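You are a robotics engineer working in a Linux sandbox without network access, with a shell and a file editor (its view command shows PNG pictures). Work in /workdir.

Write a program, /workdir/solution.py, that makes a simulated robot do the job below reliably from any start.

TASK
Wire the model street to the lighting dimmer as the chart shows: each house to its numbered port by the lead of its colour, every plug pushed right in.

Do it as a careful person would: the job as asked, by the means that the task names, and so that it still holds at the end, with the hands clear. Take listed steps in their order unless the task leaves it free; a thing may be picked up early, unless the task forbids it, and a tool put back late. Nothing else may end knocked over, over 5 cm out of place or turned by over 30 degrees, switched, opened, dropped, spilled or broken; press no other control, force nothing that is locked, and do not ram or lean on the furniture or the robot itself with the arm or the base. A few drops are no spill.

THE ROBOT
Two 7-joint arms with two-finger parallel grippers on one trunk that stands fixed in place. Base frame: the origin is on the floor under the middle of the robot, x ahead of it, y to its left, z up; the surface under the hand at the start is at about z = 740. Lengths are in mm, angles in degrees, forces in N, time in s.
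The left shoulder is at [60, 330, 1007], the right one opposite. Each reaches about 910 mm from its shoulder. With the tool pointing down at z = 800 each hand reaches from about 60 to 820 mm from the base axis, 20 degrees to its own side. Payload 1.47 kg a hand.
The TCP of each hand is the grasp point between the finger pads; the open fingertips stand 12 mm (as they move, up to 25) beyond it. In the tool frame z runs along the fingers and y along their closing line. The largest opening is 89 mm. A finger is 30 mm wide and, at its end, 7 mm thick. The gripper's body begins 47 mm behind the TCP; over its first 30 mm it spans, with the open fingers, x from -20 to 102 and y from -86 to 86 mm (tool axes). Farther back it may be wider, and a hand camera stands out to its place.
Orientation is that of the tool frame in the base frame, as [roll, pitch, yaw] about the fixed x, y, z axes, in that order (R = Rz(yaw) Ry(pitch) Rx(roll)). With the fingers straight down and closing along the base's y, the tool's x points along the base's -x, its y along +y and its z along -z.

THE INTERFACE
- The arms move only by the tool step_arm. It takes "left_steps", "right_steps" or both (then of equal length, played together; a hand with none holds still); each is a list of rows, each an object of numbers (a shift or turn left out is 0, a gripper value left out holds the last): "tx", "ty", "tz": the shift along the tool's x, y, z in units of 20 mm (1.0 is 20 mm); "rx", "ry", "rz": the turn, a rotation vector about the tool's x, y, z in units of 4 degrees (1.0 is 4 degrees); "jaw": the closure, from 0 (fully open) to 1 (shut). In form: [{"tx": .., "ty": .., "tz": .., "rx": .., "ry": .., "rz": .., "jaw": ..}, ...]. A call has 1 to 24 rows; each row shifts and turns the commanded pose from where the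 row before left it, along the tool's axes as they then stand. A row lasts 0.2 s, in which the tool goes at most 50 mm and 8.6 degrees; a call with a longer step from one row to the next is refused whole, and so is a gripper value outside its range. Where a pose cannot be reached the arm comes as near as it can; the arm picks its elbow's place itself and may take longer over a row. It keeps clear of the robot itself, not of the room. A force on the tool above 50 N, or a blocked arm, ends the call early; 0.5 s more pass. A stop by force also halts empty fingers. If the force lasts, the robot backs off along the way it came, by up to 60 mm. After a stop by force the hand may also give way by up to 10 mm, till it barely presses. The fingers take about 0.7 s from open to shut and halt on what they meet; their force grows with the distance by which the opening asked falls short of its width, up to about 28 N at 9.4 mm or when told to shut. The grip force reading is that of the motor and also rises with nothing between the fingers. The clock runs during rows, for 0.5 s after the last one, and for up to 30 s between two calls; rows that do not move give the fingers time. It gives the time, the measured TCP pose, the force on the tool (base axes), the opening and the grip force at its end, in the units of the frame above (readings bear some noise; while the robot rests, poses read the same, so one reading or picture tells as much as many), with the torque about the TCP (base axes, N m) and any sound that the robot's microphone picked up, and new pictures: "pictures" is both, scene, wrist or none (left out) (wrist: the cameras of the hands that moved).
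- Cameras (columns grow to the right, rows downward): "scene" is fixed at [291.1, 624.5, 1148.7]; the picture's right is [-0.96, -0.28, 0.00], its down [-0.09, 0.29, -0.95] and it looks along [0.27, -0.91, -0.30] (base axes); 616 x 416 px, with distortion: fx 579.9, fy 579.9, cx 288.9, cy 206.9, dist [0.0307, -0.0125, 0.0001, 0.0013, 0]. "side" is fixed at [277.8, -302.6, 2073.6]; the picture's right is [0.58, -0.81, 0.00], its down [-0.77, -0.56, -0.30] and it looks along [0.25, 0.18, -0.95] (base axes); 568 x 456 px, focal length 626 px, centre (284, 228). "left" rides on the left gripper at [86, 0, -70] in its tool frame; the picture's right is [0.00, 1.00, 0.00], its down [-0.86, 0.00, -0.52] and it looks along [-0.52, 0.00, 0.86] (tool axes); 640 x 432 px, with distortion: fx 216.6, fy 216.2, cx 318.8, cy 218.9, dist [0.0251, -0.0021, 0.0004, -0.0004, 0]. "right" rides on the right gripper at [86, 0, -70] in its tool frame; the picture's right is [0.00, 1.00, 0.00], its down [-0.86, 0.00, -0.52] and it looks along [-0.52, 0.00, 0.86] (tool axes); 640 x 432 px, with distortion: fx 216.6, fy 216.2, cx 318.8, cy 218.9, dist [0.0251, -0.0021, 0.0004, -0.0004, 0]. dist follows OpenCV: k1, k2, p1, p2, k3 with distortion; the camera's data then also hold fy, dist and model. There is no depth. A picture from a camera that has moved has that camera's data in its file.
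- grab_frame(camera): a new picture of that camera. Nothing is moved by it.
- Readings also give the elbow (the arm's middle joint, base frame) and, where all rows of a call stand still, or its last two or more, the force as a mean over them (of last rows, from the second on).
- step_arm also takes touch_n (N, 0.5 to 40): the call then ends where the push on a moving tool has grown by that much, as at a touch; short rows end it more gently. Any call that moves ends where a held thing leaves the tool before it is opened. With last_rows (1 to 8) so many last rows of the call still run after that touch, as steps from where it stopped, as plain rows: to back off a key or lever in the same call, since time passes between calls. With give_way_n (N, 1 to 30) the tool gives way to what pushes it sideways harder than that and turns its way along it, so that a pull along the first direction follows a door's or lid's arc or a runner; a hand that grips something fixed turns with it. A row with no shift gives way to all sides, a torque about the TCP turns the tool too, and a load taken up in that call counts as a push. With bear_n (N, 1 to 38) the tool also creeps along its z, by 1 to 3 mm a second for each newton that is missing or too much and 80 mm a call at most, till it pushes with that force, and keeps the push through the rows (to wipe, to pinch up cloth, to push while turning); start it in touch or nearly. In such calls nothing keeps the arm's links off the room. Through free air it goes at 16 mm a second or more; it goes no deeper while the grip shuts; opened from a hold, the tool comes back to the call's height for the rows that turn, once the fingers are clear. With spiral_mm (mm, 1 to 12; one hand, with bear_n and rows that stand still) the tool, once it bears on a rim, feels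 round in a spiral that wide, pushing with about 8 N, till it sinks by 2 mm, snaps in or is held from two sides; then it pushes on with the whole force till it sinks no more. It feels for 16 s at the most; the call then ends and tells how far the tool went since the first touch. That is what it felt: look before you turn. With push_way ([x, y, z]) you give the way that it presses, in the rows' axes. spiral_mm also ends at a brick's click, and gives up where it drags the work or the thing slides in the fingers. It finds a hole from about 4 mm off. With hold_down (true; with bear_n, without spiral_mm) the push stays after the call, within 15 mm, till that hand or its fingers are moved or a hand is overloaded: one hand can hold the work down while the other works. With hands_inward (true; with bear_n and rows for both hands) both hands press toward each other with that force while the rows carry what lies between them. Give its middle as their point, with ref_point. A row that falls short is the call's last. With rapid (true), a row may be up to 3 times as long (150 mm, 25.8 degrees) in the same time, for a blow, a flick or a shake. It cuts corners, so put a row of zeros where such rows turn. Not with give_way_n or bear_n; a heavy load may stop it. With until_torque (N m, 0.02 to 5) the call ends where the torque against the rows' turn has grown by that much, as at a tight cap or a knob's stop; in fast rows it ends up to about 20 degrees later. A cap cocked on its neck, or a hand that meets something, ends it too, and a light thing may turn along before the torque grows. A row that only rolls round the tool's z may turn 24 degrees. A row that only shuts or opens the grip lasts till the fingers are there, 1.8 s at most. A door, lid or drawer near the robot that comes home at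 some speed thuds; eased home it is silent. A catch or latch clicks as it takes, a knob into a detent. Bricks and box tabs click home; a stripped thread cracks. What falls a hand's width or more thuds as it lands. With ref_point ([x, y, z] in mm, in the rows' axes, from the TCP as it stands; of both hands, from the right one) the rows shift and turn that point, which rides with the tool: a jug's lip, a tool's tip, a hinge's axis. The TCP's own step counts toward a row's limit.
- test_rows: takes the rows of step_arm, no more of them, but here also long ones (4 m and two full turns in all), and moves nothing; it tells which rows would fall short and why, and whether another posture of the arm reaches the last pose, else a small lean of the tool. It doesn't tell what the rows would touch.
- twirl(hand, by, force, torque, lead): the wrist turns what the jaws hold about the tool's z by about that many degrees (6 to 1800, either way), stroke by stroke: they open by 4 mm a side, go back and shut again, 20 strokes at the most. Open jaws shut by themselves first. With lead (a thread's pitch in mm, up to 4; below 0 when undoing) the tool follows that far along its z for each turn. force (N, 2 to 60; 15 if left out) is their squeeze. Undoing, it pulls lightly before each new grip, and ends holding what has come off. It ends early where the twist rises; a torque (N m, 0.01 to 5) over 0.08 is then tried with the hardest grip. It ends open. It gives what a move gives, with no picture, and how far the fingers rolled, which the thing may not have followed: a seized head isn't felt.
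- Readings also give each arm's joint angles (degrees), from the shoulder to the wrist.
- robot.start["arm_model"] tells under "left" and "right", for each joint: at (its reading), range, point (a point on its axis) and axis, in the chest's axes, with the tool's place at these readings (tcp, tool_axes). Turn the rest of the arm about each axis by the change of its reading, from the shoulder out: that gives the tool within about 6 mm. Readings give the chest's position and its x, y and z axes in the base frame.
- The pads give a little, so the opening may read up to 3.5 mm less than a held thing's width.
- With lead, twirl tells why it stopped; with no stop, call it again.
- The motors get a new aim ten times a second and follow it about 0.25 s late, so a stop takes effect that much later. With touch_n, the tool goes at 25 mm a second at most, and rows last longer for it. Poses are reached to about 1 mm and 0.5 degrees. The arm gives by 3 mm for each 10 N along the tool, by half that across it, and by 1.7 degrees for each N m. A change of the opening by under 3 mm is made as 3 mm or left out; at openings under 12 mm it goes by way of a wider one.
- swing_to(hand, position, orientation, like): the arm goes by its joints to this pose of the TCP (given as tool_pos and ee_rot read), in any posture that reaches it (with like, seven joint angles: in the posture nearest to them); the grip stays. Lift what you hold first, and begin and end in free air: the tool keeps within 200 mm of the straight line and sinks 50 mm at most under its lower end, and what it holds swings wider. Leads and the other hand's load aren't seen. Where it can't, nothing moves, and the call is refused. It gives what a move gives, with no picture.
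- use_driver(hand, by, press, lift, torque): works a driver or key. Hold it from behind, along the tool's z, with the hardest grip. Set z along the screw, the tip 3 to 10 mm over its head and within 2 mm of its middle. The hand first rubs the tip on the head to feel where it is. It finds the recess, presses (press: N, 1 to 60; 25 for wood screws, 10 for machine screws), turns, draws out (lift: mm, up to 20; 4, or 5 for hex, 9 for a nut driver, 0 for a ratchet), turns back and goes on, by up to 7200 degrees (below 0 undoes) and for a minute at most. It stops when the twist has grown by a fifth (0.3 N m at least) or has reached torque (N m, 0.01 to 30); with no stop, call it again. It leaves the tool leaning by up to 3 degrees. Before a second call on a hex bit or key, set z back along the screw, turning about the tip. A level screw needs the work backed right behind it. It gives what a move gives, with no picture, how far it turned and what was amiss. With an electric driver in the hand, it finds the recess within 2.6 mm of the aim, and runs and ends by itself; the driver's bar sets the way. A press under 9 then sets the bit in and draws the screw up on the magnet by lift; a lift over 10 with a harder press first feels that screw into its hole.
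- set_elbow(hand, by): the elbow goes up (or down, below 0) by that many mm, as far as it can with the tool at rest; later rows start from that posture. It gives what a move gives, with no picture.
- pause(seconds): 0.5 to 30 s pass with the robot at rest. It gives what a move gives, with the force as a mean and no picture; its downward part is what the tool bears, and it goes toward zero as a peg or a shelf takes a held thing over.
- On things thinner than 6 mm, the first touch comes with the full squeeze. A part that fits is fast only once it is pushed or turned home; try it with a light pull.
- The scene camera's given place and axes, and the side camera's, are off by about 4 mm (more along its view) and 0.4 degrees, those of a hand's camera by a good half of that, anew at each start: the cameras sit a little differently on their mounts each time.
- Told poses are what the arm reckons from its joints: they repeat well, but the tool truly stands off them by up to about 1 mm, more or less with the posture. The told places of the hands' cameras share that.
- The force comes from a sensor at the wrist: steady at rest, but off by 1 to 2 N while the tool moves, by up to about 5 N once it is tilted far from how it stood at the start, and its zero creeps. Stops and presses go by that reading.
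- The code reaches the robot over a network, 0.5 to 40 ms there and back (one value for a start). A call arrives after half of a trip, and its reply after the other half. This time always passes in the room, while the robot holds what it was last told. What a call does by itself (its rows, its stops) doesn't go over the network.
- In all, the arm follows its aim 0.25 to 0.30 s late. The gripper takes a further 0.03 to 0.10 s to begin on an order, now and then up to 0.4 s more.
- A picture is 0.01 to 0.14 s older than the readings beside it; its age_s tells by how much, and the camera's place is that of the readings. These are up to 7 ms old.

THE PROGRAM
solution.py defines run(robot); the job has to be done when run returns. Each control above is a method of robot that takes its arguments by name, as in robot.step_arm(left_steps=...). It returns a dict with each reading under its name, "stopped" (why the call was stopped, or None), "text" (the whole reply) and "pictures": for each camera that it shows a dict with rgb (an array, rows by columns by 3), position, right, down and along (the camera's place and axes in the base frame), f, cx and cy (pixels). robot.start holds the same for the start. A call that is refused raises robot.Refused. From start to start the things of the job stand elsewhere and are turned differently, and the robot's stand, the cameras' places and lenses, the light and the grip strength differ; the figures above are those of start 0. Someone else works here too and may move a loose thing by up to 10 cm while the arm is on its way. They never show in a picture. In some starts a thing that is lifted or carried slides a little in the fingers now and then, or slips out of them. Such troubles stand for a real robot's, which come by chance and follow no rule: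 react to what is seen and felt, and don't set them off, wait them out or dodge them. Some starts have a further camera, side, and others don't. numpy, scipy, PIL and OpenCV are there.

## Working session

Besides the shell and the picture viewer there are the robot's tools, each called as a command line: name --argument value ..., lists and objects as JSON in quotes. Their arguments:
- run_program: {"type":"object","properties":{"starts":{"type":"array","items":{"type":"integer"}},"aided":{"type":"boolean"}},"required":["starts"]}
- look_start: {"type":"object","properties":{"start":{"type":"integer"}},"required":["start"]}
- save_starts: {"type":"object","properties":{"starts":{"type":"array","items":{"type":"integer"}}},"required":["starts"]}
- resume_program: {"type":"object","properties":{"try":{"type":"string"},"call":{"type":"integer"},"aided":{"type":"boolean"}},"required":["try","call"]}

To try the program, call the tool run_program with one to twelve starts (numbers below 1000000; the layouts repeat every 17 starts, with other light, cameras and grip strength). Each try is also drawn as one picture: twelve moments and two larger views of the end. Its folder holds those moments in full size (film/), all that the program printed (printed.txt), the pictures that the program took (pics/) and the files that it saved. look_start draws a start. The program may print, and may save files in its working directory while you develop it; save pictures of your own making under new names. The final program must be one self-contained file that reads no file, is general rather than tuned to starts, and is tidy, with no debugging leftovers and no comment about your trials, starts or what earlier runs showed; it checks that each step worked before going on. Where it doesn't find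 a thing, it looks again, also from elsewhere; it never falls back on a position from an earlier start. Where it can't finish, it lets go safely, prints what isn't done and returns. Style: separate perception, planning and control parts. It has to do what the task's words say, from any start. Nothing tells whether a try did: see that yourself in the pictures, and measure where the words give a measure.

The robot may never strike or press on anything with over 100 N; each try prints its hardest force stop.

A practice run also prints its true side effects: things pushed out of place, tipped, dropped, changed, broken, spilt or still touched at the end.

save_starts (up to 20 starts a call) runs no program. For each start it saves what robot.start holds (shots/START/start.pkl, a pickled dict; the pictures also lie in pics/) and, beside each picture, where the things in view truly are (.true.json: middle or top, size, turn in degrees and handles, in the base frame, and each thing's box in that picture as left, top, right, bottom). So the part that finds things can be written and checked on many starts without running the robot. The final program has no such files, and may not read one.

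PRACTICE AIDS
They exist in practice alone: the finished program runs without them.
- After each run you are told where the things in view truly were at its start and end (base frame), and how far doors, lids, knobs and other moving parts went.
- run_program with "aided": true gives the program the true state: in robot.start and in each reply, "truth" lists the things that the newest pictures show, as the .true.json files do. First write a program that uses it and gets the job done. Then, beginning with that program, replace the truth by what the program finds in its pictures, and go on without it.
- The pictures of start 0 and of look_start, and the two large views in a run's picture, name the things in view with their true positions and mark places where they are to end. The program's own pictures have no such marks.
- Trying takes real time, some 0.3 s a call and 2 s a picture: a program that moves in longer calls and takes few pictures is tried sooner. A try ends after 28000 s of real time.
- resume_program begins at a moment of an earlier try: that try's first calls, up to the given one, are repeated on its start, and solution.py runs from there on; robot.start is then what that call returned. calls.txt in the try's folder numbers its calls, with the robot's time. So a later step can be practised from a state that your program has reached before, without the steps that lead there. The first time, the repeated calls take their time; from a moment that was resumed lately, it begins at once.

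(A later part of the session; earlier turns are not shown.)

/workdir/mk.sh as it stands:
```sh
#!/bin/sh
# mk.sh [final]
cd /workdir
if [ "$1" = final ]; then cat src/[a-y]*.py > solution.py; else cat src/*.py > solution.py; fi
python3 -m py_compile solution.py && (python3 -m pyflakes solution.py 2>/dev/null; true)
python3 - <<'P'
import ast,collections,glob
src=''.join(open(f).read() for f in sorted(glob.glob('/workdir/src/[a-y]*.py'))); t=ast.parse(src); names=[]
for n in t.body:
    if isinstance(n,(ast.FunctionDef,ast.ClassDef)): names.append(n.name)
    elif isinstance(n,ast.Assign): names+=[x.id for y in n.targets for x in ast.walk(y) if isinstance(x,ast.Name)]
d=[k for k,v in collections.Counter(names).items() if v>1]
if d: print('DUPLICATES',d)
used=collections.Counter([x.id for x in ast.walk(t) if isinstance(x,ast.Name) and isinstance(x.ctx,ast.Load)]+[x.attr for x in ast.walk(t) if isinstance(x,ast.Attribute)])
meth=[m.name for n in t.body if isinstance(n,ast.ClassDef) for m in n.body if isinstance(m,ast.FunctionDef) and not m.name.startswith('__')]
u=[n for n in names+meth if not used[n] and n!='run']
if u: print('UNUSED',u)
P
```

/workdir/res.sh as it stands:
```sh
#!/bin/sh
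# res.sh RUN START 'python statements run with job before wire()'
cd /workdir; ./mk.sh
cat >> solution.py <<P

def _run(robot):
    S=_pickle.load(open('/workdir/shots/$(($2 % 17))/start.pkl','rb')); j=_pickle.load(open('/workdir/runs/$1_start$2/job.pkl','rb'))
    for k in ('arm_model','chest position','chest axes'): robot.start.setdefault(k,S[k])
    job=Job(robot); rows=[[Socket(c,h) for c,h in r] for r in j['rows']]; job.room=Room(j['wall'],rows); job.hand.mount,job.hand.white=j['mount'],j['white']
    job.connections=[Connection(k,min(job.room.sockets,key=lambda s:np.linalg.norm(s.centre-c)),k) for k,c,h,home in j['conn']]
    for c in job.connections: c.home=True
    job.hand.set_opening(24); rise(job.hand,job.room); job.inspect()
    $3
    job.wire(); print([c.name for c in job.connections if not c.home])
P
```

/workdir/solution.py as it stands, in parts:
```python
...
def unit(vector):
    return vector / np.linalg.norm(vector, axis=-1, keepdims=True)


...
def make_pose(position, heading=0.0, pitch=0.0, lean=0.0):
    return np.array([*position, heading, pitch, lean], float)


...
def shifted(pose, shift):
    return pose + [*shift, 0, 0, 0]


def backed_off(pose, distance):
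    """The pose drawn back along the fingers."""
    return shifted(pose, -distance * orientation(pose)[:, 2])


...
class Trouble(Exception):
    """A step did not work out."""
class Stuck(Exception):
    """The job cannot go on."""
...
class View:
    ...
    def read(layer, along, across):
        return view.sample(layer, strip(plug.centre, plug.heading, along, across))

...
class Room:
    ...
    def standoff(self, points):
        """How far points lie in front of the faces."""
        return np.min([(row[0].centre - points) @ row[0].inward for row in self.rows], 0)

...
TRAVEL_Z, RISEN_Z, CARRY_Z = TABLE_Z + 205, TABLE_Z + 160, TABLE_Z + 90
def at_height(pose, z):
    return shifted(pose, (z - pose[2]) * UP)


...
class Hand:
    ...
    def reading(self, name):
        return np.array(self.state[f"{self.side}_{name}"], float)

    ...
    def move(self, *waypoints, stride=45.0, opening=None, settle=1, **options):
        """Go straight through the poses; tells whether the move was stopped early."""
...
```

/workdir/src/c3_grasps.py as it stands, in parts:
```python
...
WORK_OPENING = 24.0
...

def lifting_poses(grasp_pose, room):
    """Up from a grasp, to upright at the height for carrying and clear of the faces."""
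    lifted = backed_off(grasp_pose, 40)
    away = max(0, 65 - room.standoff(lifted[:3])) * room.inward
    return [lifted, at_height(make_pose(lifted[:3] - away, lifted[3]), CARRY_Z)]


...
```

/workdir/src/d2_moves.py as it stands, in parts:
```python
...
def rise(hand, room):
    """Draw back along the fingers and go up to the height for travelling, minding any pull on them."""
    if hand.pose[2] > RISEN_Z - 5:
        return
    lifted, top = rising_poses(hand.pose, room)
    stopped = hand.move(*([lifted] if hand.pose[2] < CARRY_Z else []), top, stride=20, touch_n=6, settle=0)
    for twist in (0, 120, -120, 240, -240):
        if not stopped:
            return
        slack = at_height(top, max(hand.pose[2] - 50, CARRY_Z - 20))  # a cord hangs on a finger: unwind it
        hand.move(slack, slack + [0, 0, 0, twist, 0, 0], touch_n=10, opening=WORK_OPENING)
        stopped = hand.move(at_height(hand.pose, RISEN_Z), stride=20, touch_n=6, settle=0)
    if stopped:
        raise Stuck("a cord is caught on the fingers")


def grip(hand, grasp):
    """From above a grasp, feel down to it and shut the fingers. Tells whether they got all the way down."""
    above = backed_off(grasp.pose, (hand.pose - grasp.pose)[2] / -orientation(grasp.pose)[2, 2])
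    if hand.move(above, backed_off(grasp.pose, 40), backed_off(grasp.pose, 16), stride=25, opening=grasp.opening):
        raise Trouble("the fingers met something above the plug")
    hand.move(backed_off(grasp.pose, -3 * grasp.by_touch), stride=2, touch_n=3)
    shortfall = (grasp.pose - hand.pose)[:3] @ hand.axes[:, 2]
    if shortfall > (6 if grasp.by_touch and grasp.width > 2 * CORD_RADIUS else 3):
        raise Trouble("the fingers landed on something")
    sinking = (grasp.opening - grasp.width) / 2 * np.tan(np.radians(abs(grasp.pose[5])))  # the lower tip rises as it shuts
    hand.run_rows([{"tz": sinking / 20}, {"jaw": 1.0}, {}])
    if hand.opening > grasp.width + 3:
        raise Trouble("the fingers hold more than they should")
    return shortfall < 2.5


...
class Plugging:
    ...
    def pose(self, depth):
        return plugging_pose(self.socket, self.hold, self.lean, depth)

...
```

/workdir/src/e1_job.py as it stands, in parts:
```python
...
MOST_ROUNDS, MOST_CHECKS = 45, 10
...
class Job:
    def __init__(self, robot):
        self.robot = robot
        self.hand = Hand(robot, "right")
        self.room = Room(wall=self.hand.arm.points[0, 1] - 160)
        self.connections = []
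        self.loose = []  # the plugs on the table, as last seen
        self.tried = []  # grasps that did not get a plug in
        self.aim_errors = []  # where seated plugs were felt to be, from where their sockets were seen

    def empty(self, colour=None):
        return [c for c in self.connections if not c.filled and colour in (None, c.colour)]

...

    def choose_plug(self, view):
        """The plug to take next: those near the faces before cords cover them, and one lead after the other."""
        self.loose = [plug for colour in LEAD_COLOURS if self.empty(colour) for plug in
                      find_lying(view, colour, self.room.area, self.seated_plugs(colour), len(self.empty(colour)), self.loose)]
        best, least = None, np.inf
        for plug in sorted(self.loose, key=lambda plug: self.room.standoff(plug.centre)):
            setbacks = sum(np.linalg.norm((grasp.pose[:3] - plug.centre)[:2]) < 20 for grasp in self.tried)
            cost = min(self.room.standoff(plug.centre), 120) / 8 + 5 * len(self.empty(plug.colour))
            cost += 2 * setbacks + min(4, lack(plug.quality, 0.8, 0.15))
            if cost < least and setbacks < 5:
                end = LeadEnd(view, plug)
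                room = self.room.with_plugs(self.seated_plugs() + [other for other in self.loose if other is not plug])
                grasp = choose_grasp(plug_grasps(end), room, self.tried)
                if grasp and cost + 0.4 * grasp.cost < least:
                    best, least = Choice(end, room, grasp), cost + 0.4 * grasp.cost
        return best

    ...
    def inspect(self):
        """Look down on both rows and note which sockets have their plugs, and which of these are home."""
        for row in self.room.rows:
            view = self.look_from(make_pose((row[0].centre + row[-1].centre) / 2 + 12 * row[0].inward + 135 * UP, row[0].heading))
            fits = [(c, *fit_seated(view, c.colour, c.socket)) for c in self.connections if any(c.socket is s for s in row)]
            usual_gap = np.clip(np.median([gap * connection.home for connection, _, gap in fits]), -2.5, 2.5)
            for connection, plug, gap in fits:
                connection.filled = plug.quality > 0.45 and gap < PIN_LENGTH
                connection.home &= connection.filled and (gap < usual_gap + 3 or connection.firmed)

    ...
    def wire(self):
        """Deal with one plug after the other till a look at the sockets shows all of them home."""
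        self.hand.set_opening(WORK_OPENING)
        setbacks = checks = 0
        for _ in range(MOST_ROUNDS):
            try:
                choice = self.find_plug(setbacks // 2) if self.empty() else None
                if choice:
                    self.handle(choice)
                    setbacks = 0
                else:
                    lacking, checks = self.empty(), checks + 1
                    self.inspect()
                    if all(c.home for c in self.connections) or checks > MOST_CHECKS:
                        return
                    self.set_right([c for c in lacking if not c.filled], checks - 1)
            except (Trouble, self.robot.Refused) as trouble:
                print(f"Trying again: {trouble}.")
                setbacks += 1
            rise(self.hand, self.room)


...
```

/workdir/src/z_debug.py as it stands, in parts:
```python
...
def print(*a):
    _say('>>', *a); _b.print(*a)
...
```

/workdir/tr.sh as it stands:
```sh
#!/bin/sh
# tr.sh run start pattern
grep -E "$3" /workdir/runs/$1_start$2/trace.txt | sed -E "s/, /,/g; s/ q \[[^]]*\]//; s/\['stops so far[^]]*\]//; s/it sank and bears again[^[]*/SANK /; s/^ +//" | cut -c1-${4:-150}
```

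```bash
cd /workdir && ./tr.sh 019 21 "grip|slide|rise|handle|pic" 150 | sed -n 3,62p; cat sh.py
```

```text
pic 2 survey
pic 3 look_closely
. grip 403.7 [515.5,-154.5,789.6,-178.0,0.1,0.1] F [0,0,0] g 0.0 op 32.8  
. grip 406.2 [517.5,-155.0,777.0,-178.0,0.1,0.1] F [0,0,2] g 0.0 op 32.8 TOUCH 
. grip 408.4 [518.2,-157.7,778.0,-178.1,-0.1,-0.1] F [3,-3,1] g 28.5 op 2.8  
# grip False
. slide 410.8 [511.4,-162.2,780.7,-178.6,-1.0,0.3] F [4,-3,1] g 27.7 op 2.8 TOUCH 
. handle 412.9 [512.8,-163.4,781.2,-178.6,-1.1,0.4] F [1,-1,0] g 0.1 op 32.8  
. rise 416.1 [511.4,-161.2,837.6,-178.8,-1.4,0.4] F [5,-1,-1] g 0.2 op 32.4 TOUCH 
. rise 418.1 [509.7,-161.4,810.2,-178.4,-0.4,0.3] F [1,1,0] g 0.5 op 24.8  
. rise 420.4 [513.0,-161.5,843.2,-178.7,-1.2,-0.0] F [5,2,-2] g 1.3 op 24.8 TOUCH 
. rise 423.7 [514.3,-158.0,813.3,-137.1,-1.9,0.5] F [4,3,0] g 0.0 op 24.0 TOUCH 
. rise 425.8 [517.8,-157.1,841.1,-137.2,-2.7,0.9] F [6,2,-2] g 0.1 op 23.6 TOUCH 
. rise 431.2 [510.1,-163.9,809.9,61.6,-1.5,0.8] F [0,0,0] g 0.1 op 24.0  
. rise 435.4 [509.8,-163.5,900.2,61.7,-1.5,0.7] F [0,0,0] g 0.1 op 24.0  
pic 4 survey
pic 5 look_closely
pic 6 look_closely
. grip 453.9 [516.5,-162.6,790.2,172.5,-0.0,0.2] F [0,0,0] g 0.0 op 33.2  
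. grip 456.6 [517.7,-161.9,773.8,172.5,-0.1,0.1] F [0,0,1] g 0.6 op 33.2 TOUCH 
. grip 458.4 [519.5,-162.2,776.9,172.4,-0.3,-0.0] F [1,-1,6] g 28.1 op 2.4  
# grip True
. slide 463.0 [584.0,-161.7,775.0,172.5,-0.1,0.1] F [0,0,0] g 28.1 op 2.4  
. handle 464.6 [583.9,-161.7,774.9,172.5,-0.1,0.1] F [0,0,0] g 0.1 op 33.2  
. rise 470.1 [583.8,-161.1,900.1,172.5,-0.1,0.1] F [0,0,0] g 0.0 op 33.2  
pic 7 survey
pic 8 look_closely
. grip 484.7 [544.3,-117.2,781.5,-81.1,-0.3,-0.1] F [0,0,0] g 0.1 op 19.2  
. grip 487.3 [543.9,-118.7,765.3,-81.1,0.1,0.1] F [0,0,1] g 0.0 op 19.2 TOUCH 
. grip 488.6 [544.7,-118.2,765.1,-80.9,0.1,0.1] F [0,0,0] g 27.6 op 7.2  
# grip True
. slide 493.7 [518.2,-58.0,785.7,-81.5,0.1,1.0] F [4,0,0] g 26.9 op 7.2 TOUCH 
. handle 494.6 [517.8,-58.1,785.9,-81.7,0.2,0.7] F [3,0,0] g 0.0 op 19.2  
. rise 497.7 [519.4,-59.6,836.4,-81.9,0.3,1.5] F [6,1,-2] g 0.2 op 19.2 TOUCH 
. rise 499.7 [515.4,-57.9,810.8,-81.3,0.1,0.2] F [5,0,-1] g 0.0 op 24.4  
. rise 501.7 [520.3,-59.2,835.1,-81.9,0.1,0.8] F [7,2,-3] g 0.2 op 24.4 TOUCH 
. rise 504.8 [521.3,-56.2,812.6,-36.2,1.0,1.4] F [4,0,0] g 0.1 op 24.4 TOUCH 
. rise 506.5 [525.6,-57.1,831.3,-36.7,1.4,1.7] F [4,1,-2] g 0.0 op 24.8 TOUCH 
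. rise 511.9 [515.2,-58.4,810.1,158.6,0.3,0.6] F [0,0,0] g 0.0 op 24.0  
. rise 516.1 [515.2,-57.8,901.2,158.7,0.3,0.6] F [0,0,0] g 0.0 op 24.0  
pic 9 survey
pic 10 look_closely
. grip 531.9 [539.9,-20.5,780.3,-124.4,0.4,0.1] F [0,0,0] g 0.0 op 16.0  
. grip 534.5 [539.7,-21.5,765.3,-124.4,-0.0,0.3] F [0,0,1] g 0.0 op 16.0 TOUCH 
. grip 535.9 [539.7,-21.7,765.3,-124.4,-0.3,-0.2] F [0,0,0] g 27.6 op 2.4  
# grip True
. slide 539.6 [569.8,-6.6,770.3,-124.4,-0.3,-0.2] F [0,0,0] g 27.8 op 2.4  
. handle 540.5 [569.8,-6.5,770.4,-124.4,-0.3,-0.2] F [0,0,0] g 0.0 op 18.4  
. rise 546.3 [569.0,-5.5,900.1,-124.4,-0.3,-0.1] F [0,0,0] g 0.0 op 18.4  
pic 11 survey
pic 12 look_closely
. grip 559.2 [533.6,-74.7,780.7,-106.0,0.2,0.1] F [0,0,0] g 0.0 op 18.4  
. grip 561.8 [534.2,-74.9,765.2,-106.0,0.2,0.1] F [0,0,1] g 0.0 op 18.4 TOUCH 
. grip 563.1 [534.2,-74.8,765.2,-106.0,0.2,0.1] F [0,0,0] g 27.4 op 12.4  
# grip True
pic 13 staged
. handle 596.7 [647.4,-389.7,791.9,0.2,-0.0,-20.1] F [0,0,0] g 0.1 op 17.6  
. rise 602.1 [604.1,-375.4,900.4,0.2,-0.0,-20.1] F [0,0,0] g 0.1 op 17.6  
pic 14 inspect
pic 15 inspect
from dev import *
# sh.py run start tag|indices [first] [count]
R=Run(sys.argv[1],sys.argv[2]); a=sys.argv[3]
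I=[int(x) for x in a.split(',')] if a[0].isdigit() else R.tagged(*a.split(','))
if len(sys.argv)>4: I=I[int(sys.argv[4]):int(sys.argv[4])+int(sys.argv[5])]
def box(i): return (110,20,530,280) if R.L[i]['tag'] not in('plug_in','check_hold') else (180,130,460,330)
n=3 if len(I)>4 else 2
sheet([cv2.resize(R.crop(i,box(i),2,1.15,R.L[i]['tag']),(1500//n,930//n),interpolation=cv2.INTER_AREA) for i in I],n)
```

```bash
cd /workdir && python3 sh.py 019 21 look_closely,survey 0 9 2>&1 | tail -3
```

```text
(no output)
```

View /workdir/v/a.png

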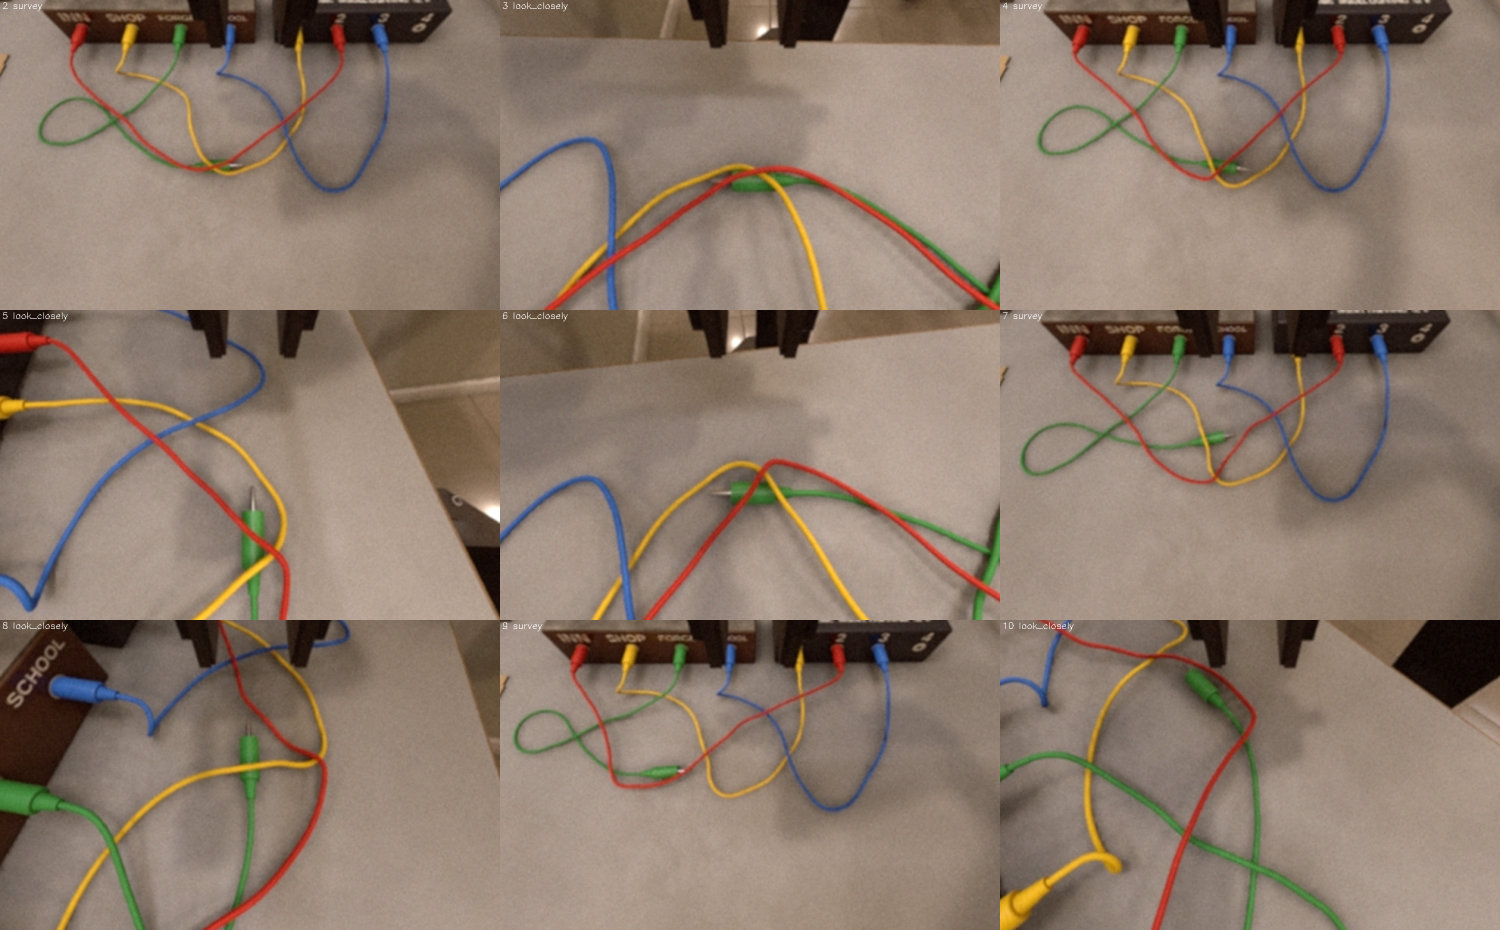

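```bash
cd /workdir && for r in 013 014 015 016 017; do grep -h "^# choose_plug \[\|^# approach" runs/${r}_start*/trace.txt 2>/dev/null | grep loose | sed -E 's/^# (c|a)[a-z_]* \[([a-z]+)\[([0-9.]+), ([-0-9.]+).*o([0-9.]+) w([0-9]+) ([a-z]+) loose e(-?[0-9]+) c([0-9.]+).*/\1 \2 x\3 w\6 \7 e\8 c\9;/' | tr '\n' ' '; echo; done; grep -c "rise.*TOUCH" runs/01[3-7]_start*/trace.txt | grep -v ":0"
```

```text
# choose_plug [yellow[599.8, -168.8, 746.0] h123 q0.91, G[584.7, -164.5, 768.0, 123.4, 0.0, -25.0] o18 w12 touch loose c11.5] # choose_plug [yellow[610.1, -167.3, 746.0] h35 q0.83, G[587.8, -170.4, 768.0, 35.2, 0.0, -25.0] o18 w12 touch loose c11.4] # choose_plug [yellow[554.8, -169.5, 746.0] h82 q0.84, G[539.8, -169.5, 771.5, -7.9, 12.0, 0.0] o33 w26 touch loose c9.1] # choose_plug [yellow[561.5, -220.7, 746.0] h85 q0.88, G[543.5, -221.3, 770.9, -4.6, 12.0, 0.0] o33 w26 touch loose c11.4] # choose_plug [yellow[559.7, -228.5, 746.0] h76 q0.88, G[541.4, -228.7, 770.9, -5.7, 12.0, 0.0] o33 w26 touch loose c11.6] 

a yellow x647.3 w12 touch e0 c9.6; c green x586.5 w12 touch e0 c6.9; a green x589.0 w4 touch e0 c7.2; c blue x489.5 w4 touch e0 c7.3; a blue x489.3 w4 touch e0 c7.2; c yellow x554.4 w26 touch e0 c11.1; a yellow x555.8 w26 touch e0 c11.3; c yellow x540.3 w12 touch e0 c9.9; c yellow x490.8 w7 touch e0 c7.1; a yellow x491.5 w4 touch e-16 c8.0; c blue x517.0 w26 touch e0 c25.3; a blue x516.9 w26 touch e0 c19.4; c yellow x658.0 w26 touch e0 c12.6; a yellow x660.5 w26 touch e0 c13.7; a yellow x613.6 w12 touch e0 c7.3; c green x575.4 w12 touch e0 c6.4; a green x576.1 w12 touch e0 c6.4; c yellow x583.0 w4 touch e0 c11.2; a yellow x583.8 w4 touch e0 c11.2; c yellow x545.9 w4 touch e-16 c8.2; a yellow x546.6 w4 touch e-13 c8.2; 

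c yellow x598.8 w12 touch e0 c10.5; a yellow x599.5 w12 touch e0 c11.2; c yellow x538.2 w12 touch e0 c6.4; a yellow x538.6 w12 touch e0 c6.4; c green x533.6 w7 touch e0 c8.0; a green x533.1 w7 touch e0 c8.4; c green x646.0 w12 touch e0 c9.6; a green x645.3 w12 touch e0 c9.2; a green x601.1 w12 touch e-20 c10.0; a green x574.5 w12 touch e0 c7.1; c green x580.5 w12 high e0 c12.6; a green x579.3 w12 high e0 c12.4; c yellow x642.1 w26 touch e0 c9.5; a yellow x644.7 w26 touch e0 c9.8; c green x589.5 w7 touch e-13 c7.3; a green x591.5 w4 touch e-22 c7.7; c blue x511.7 w12 high e0 c9.5; a blue x512.1 w12 high e-12 c10.2; c yellow x586.9 w4 touch e0 c8.3; a yellow x587.5 w7 touch e0 c7.3; c green x603.9 w26 touch e0 c13.2; a green x603.4 w26 touch e0 c13.4; a yellow x522.8 w12 touch e0 c7.6; c red x471.3 w12 touch e0 c6.7; a red x470.5 w12 touch e0 c6.6; c yellow x548.2 w4 touch e32 c8.7; a yellow x548.8 w4 touch e33 c9.0; c blue x511.6 w4 touch e0 c8.9; a blue x511.5 w4 touch e0 c8.7; c blue x501.6 w4 touch e-48 c8.2; a blue x501.8 w4 touch e-48 c8.2; c green x464.5 w7 touch e-37 c7.3; a green x464.1 w7 touch e-40 c7.4; a yellow x554.2 w12 touch e0 c6.4; c blue x511.2 w4 touch e0 c9.0; a blue x511.4 w4 touch e0 c9.1; c blue x518.2 w4 touch e0 c7.7; a blue x519.3 w4 touch e0 c7.3; a green x592.3 w7 touch e0 c7.1; c blue x529.0 w4 touch e-16 c8.4; a blue x529.3 w4 touch e0 c7.7; c blue x496.3 w4 touch e0 c8.2; a blue x495.2 w4 touch e0 c7.5; c blue x484.2 w12 touch e0 c7.2; a blue x483.4 w12 touch e0 c6.8; c blue x470.5 w12 touch e0 c6.4; a blue x469.7 w12 touch e0 c6.4; c yellow x573.7 w4 touch e0 c7.2; a yellow x573.7 w4 touch e0 c7.2; c red x512.0 w4 touch e-21 c9.4; a red x511.1 w4 touch e-20 c9.0; c red x499.2 w4 touch e-43 c7.7; a red x498.2 w7 touch e-41 c7.4; 
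```

```bash
cd /workdir && python3 - <<'E'
import re,glob,collections
D=collections.defaultdict(list)
for f in sorted(glob.glob('runs/01[4-9]_start*/trace.txt')):
    w=None; op=None
    for l in open(f):
        m=re.match(r'# approach .* w(\d+) (\w+) (\w+)',l)
        if m: w=(m[1],m[2],m[3])
        m=re.search(r'\. grip .* op ([\d.]+)',l)
        if m: op=float(m[1])
        if l.startswith('# grip') and w: D[w].append(op)
for k,v in D.items(): print(k,sorted(collections.Counter(v).items()))
E
```

```text
('12', 'touch', 'loose') [(11.9, 3), (12.0, 3), (12.1, 2), (12.3, 1), (12.4, 4)]
('12', 'touch', 'firm') [(11.8, 3), (11.9, 4), (12.0, 16), (12.1, 14), (12.3, 23), (12.4, 52), (12.5, 12), (12.6, 5)]
('4', 'touch', 'loose') [(1.9, 1), (2.0, 1), (2.2, 1), (2.4, 5), (2.7, 1), (2.8, 1), (3.1, 2), (3.2, 3), (3.6, 2)]
('26', 'touch', 'loose') [(1.5, 1), (2.4, 1), (2.8, 1), (25.6, 1), (25.7, 2), (26.0, 1)]
('7', 'touch', 'loose') [(6.8, 1), (7.1, 1), (7.2, 3), (7.3, 1)]
('12', 'high', 'loose') [(12.0, 1), (12.4, 1)]
```

```bash
cd /workdir && cp -r src src_v019 && python3 - <<'E'
import re
p='src/d2_moves.py'; s=open(p).read()
old=s[s.index("    for twist in (0, 120, -120, 240, -240):"):s.index("    if stopped:\n        raise Stuck(\"a cord")]
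new='''    for twist in (0, 120, -120, 240, -240):
        if not stopped:
            return
        # A cord hangs on a finger: go the way it pulls till it is slack, and unwind it.
        pull = unit(hand.reading("wrist_force") * [1, 1, 0] + 1e-6)
        slack = at_height(clear_of_faces(shifted(hand.pose, 35 * pull), room), max(hand.pose[2] - 50, CARRY_Z - 20))
        slack[3:] = top[3], 0, 0
        hand.move(slack, slack + [0, 0, 0, twist, 0, 0], touch_n=10, opening=WORK_OPENING)
        stopped = hand.move(at_height(hand.pose, RISEN_Z), stride=20, touch_n=6, settle=0)
'''
s=s.replace(old,new)
s=s.replace('''    if hand.opening > grasp.width + 3:
        raise Trouble("the fingers hold more than they should")''','''    if not max(1, grasp.width - 7) < hand.opening < grasp.width + 3:
        raise Trouble("the fingers do not hold what they should")''')
open(p,'w').write(s)
p='src/c3_grasps.py'; s=open(p).read()
s=s.replace('''def lifting_poses(grasp_pose, room):
    """Up from a grasp, to upright at the height for carrying and clear of the faces."""
    lifted = backed_off(grasp_pose, 40)
    away = max(0, 65 - room.standoff(lifted[:3])) * room.inward
    return [lifted, at_height(make_pose(lifted[:3] - away, lifted[3]), CARRY_Z)]
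''','''def clear_of_faces(pose, room):
    return shifted(pose, min(0, room.standoff(pose[:3]) - 65) * room.inward)


def lifting_poses(grasp_pose, room):
    """Up from a grasp, to upright at the height for carrying and clear of the faces."""
    lifted = backed_off(grasp_pose, 40)
    return [lifted, at_height(clear_of_faces(make_pose(lifted[:3], lifted[3]), room), CARRY_Z)]
''')
open(p,'w').write(s)
p='src/e1_job.py'; s=open(p).read()
s=s.replace('''    def choose_plug(self, view):
        """The plug to take next: those near the faces before cords cover them, and one lead after the other."""''','''    def choose_plug(self, view):
        """The plug to take next: those near the faces before cords cover them, and one lead after the other.

        A very awkward grasp is taken only after pulling the plug out by its cord has been tried.
        """''')
s=s.replace("if grasp and cost + 0.4 * grasp.cost < least:","if grasp and grasp.cost < 17 + 5 * self.checks and cost + 0.4 * grasp.cost < least:")
s=s.replace("        self.aim_errors = []  # where","        self.checks = 0  # how often the sockets have been inspected\n        self.aim_errors = []  # where")
s=s.replace("setbacks = checks = 0","setbacks = 0")
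s=s.replace("lacking, checks = self.empty(), checks + 1","lacking = self.empty()")
s=s.replace("or checks > MOST_CHECKS","or self.checks > MOST_CHECKS")
s=s.replace("if not c.filled], checks - 1)","if not c.filled], self.checks - 1)")
s=s.replace('''which of these are home."""
        for row''','''which of these are home."""
        self.checks += 1
        for row''')
open(p,'w').write(s)
E
grep -n "41[0-9]\.\|49[0-9]\." runs/019_start21/calls.txt | cut -c1-120 | head -20
sed -i 's/job.hand.set_opening(24); rise(job.hand,job.room); job.inspect()/rise(job.hand,job.room); job.hand.set_opening(24); $4\n    job.inspect(); job.checks=0/' res.sh; ./res.sh 017 21 pass return; tail -5 solution.py
```

```text
199:199 410.8 s step_arm
200:200 412.9 s step_arm
201:201 416.1 s step_arm
202:202 418.1 s step_arm
232:232 493.7 s step_arm
233:233 494.6 s step_arm
234:234 497.7 s step_arm
235:235 499.7 s step_arm
    for c in job.connections: c.home=True
    rise(job.hand,job.room); job.hand.set_opening(24); return
    job.inspect(); job.checks=0
    pass
    job.wire(); print([c.name for c in job.connections if not c.home])
```

resume_program --try "019_start21" --call 200

```text
start 21: the program ran to its end; ended at 424 s after 4 calls; force stops 0; side effects: none; picture: runs/020_start21/film.png
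truly, at the start (base frame, mm): red lead middle [462.0, 62.0, 742.0]; red jack plug middle [500.0, -61.0, 746.0], turned -173.0 degrees; red jack plug middle [455.0, -67.0, 746.0], turned -173.0 degrees; yellow lead middle [622.0, -421.0, 742.0]; yellow jack plug middle [544.0, -318.0, 746.0], turned 27.0 degrees; yellow jack plug middle [584.0, -298.0, 746.0], turned 27.0 degrees; green lead middle [535.0, -48.0, 742.0]; green jack plug middle [510.0, -158.0, 746.0], turned -178.0 degrees; green jack plug middle [465.0, -159.0, 746.0], turned -178.0 degrees; blue lead middle [477.0, -463.0, 742.0]; blue jack plug middle [440.0, -341.0, 746.0], turned 8.0 degrees; blue jack plug middle [485.0, -334.0, 746.0], turned 8.0 degrees; flat card box left front ear middle [467.0, 198.0, 741.0], turned to -0.0 degrees (shut 90.0, open 0.0); flat card box inner wall middle [573.0, 144.0, 741.0], turned to 0.0 degrees (shut 90.0, open 0.0); flat card box wall top middle [573.0, 171.0, 741.0], turned to -0.0 degrees (shut 90.0, open 0.0); flat card box front wall middle [573.0, 199.0, 741.0], turned to -0.0 degrees (shut 90.0, open 0.0)
truly, at the end (base frame, mm): red lead middle [560.0, -137.0, 760.0]; red jack plug middle [657.0, 16.0, 774.0], turned -89.0 degrees; red jack plug middle [657.0, -296.0, 774.0], turned -91.0 degrees; yellow lead middle [565.0, -154.0, 753.0]; yellow jack plug middle [657.0, -44.0, 774.0], turned -90.0 degrees; yellow jack plug middle [657.0, -246.0, 774.0], turned -90.0 degrees; green lead middle [557.0, -42.0, 746.0]; green jack plug middle [510.0, -164.0, 746.0], turned 173.0 degrees; green jack plug middle [657.0, -104.0, 774.0], turned -90.0 degrees; blue lead middle [563.0, -254.0, 755.0]; blue jack plug middle [657.0, -164.0, 774.0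], turned -90.0 degrees; blue jack plug middle [657.0, -346.0, 774.0], turned -90.0 degrees; flat card box left side middle [467.0, 300.0, 741.0], turned to -0.0 degrees (shut 90.0, open 0.0); flat card box left back ear middle [467.0, 401.0, 741.0], turned to -0.0 degrees (shut 90.0, open 0.0); flat card box left front ear middle [467.0, 198.0, 741.0], turned to 0.0 degrees (shut 90.0, open 0.0); flat card box inner wall middle [573.0, 144.0, 741.0], turned to 0.0 degrees (shut 90.0, open 0.0)
truly, parts that move: flat card box left front ear turns from 90 (shut) to 0 (open) degrees: -0 at the start, -0 to -0 on the way, 0 at the end; flat card box inner wall turns from 90 (shut) to 0 (open) degrees: 0 at the start, 0 to 0 on the way, 0 at the end; flat card box wall top turns from 90 (shut) to 0 (open) degrees: -0 at the start, -0 to -0 on the way, 0 at the end; flat card box front wall turns from 90 (shut) to 0 (open) degrees: -0 at the start, -0 to -0 on the way, -0 at the end; flat card box left side turns from 90 (shut) to 0 (open) degrees: -0 at the start, -0 to -0 on the way, -0 at the end; flat card box left back ear turns from 90 (shut) to 0 (open) degrees: -0 at the start, -0 to -0 on the way, -0 at the end; flat card box left lid wing turns from 90 (shut) to 0 (open) degrees: 0 at the start, 0 to 0 on the way, 0 at the end
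```

resume_program --try "019_start21" --call 233

```text
start 21: the program ran to its end; ended at 515 s after 6 calls; force stops 0; side effects: none; picture: runs/021_start21/film.png
truly, at the start (base frame, mm): red lead middle [462.0, 62.0, 742.0]; red jack plug middle [500.0, -61.0, 746.0], turned -173.0 degrees; red jack plug middle [455.0, -67.0, 746.0], turned -173.0 degrees; yellow lead middle [622.0, -421.0, 742.0]; yellow jack plug middle [544.0, -318.0, 746.0], turned 27.0 degrees; yellow jack plug middle [584.0, -298.0, 746.0], turned 27.0 degrees; green lead middle [535.0, -48.0, 742.0]; green jack plug middle [510.0, -158.0, 746.0], turned -178.0 degrees; green jack plug middle [465.0, -159.0, 746.0], turned -178.0 degrees; blue lead middle [477.0, -463.0, 742.0]; blue jack plug middle [440.0, -341.0, 746.0], turned 8.0 degrees; blue jack plug middle [485.0, -334.0, 746.0], turned 8.0 degrees; flat card box left front ear middle [467.0, 198.0, 741.0], turned to -0.0 degrees (shut 90.0, open 0.0); flat card box inner wall middle [573.0, 144.0, 741.0], turned to 0.0 degrees (shut 90.0, open 0.0); flat card box wall top middle [573.0, 171.0, 741.0], turned to -0.0 degrees (shut 90.0, open 0.0); flat card box front wall middle [573.0, 199.0, 741.0], turned to -0.0 degrees (shut 90.0, open 0.0)
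truly, at the end (base frame, mm): red lead middle [567.0, -127.0, 763.0]; red jack plug middle [657.0, 16.0, 774.0], turned -90.0 degrees; red jack plug middle [657.0, -296.0, 774.0], turned -91.0 degrees; yellow lead middle [572.0, -152.0, 752.0]; yellow jack plug middle [657.0, -44.0, 774.0], turned -90.0 degrees; yellow jack plug middle [657.0, -246.0, 774.0], turned -90.0 degrees; green lead middle [569.0, -10.0, 747.0]; green jack plug middle [515.0, -105.0, 746.0], turned 178.0 degrees; green jack plug middle [657.0, -104.0, 774.0], turned -90.0 degrees; blue lead middle [563.0, -254.0, 755.0]; blue jack plug middle [657.0, -164.0, 774.0], turned -90.0 degrees; blue jack plug middle [657.0, -346.0, 774.0], turned -90.0 degrees; flat card box inner wall middle [573.0, 144.0, 741.0], turned to 0.0 degrees (shut 90.0, open 0.0); flat card box wall top middle [573.0, 171.0, 741.0], turned to 0.0 degrees (shut 90.0, open 0.0); flat card box front wall middle [573.0, 199.0, 741.0], turned to -0.0 degrees (shut 90.0, open 0.0); flat card box left side middle [467.0, 300.0, 741.0], turned to -0.0 degrees (shut 90.0, open 0.0)
truly, parts that move: flat card box left front ear turns from 90 (shut) to 0 (open) degrees: -0 at the start, -0 to -0 on the way, 0 at the end; flat card box inner wall turns from 90 (shut) to 0 (open) degrees: 0 at the start, 0 to 0 on the way, 0 at the end; flat card box wall top turns from 90 (shut) to 0 (open) degrees: -0 at the start, -0 to -0 on the way, 0 at the end; flat card box front wall turns from 90 (shut) to 0 (open) degrees: -0 at the start, -0 to -0 on the way, -0 at the end; flat card box left side turns from 90 (shut) to 0 (open) degrees: -0 at the start, -0 to -0 on the way, -0 at the end; flat card box left back ear turns from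 90 (shut) to 0 (open) degrees: -0 at the start, -0 to -0 on the way, -0 at the end; flat card box left lid wing turns from 90 (shut) to 0 (open) degrees: 0 at the start, 0 to 0 on the way, 0 at the end; flat card box right front ear turns from 90 (shut) to 0 (open) degrees: 0 at the start, 0 to 0 on the way, 0 at the end
```

```bash
cd /workdir && ./tr.sh 020 21 . 150; echo; ./tr.sh 021 21 . 150
```

```text
. rise 416.1 [511.7,-161.5,837.6,-178.8,-1.4,0.4] F [5,-1,-1] g 0.2 op 32.4 TOUCH 
. rise 418.8 [543.1,-167.6,809.7,-178.3,0.8,-0.1] F [0,0,0] g 0.0 op 24.4  
. rise 423.0 [542.6,-168.2,900.1,-178.3,0.7,-0.1] F [0,0,0] g 0.1 op 24.4  
. _run 423.8 [542.5,-168.2,899.6,-178.3,0.8,-0.1] F [0,0,0] g 0.0 op 24.4  
cpu 0.0

. rise 497.4 [519.5,-58.6,835.6,-82.5,-0.4,1.3] F [7,1,-2] g 0.2 op 19.2 TOUCH 
. rise 500.2 [549.6,-51.9,809.0,-80.8,-0.2,-0.5] F [0,0,0] g 0.0 op 24.0  
. rise 503.7 [552.3,-53.2,871.6,-81.1,0.1,-0.1] F [3,-2,-2] g 0.1 op 24.0 TOUCH 
. rise 510.1 [580.8,-67.4,822.6,38.1,-0.5,0.6] F [0,0,0] g 0.1 op 24.0  
. rise 513.7 [580.3,-67.0,900.0,38.0,-0.5,0.5] F [0,0,0] g 0.1 op 24.0  
. _run 514.5 [580.4,-67.0,899.7,38.0,-0.5,0.5] F [0,0,0] g 0.0 op 24.0  
cpu 0.0
```

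```bash
cd /workdir && ./mk.sh && tail -3 solution.py
```

```text
        _pickle.dump(dict(mount=j.hand.mount, white=j.hand.white, wall=j.room.wall, rows=[[(s.centre, s.heading) for s in r] for r in j.room.rows],
                          conn=[(c.colour, c.socket.centre, c.socket.heading, c.home) for c in j.connections]), open('job.pkl', 'wb'))
        _say('cpu', round(_time.process_time() - t, 1))
```

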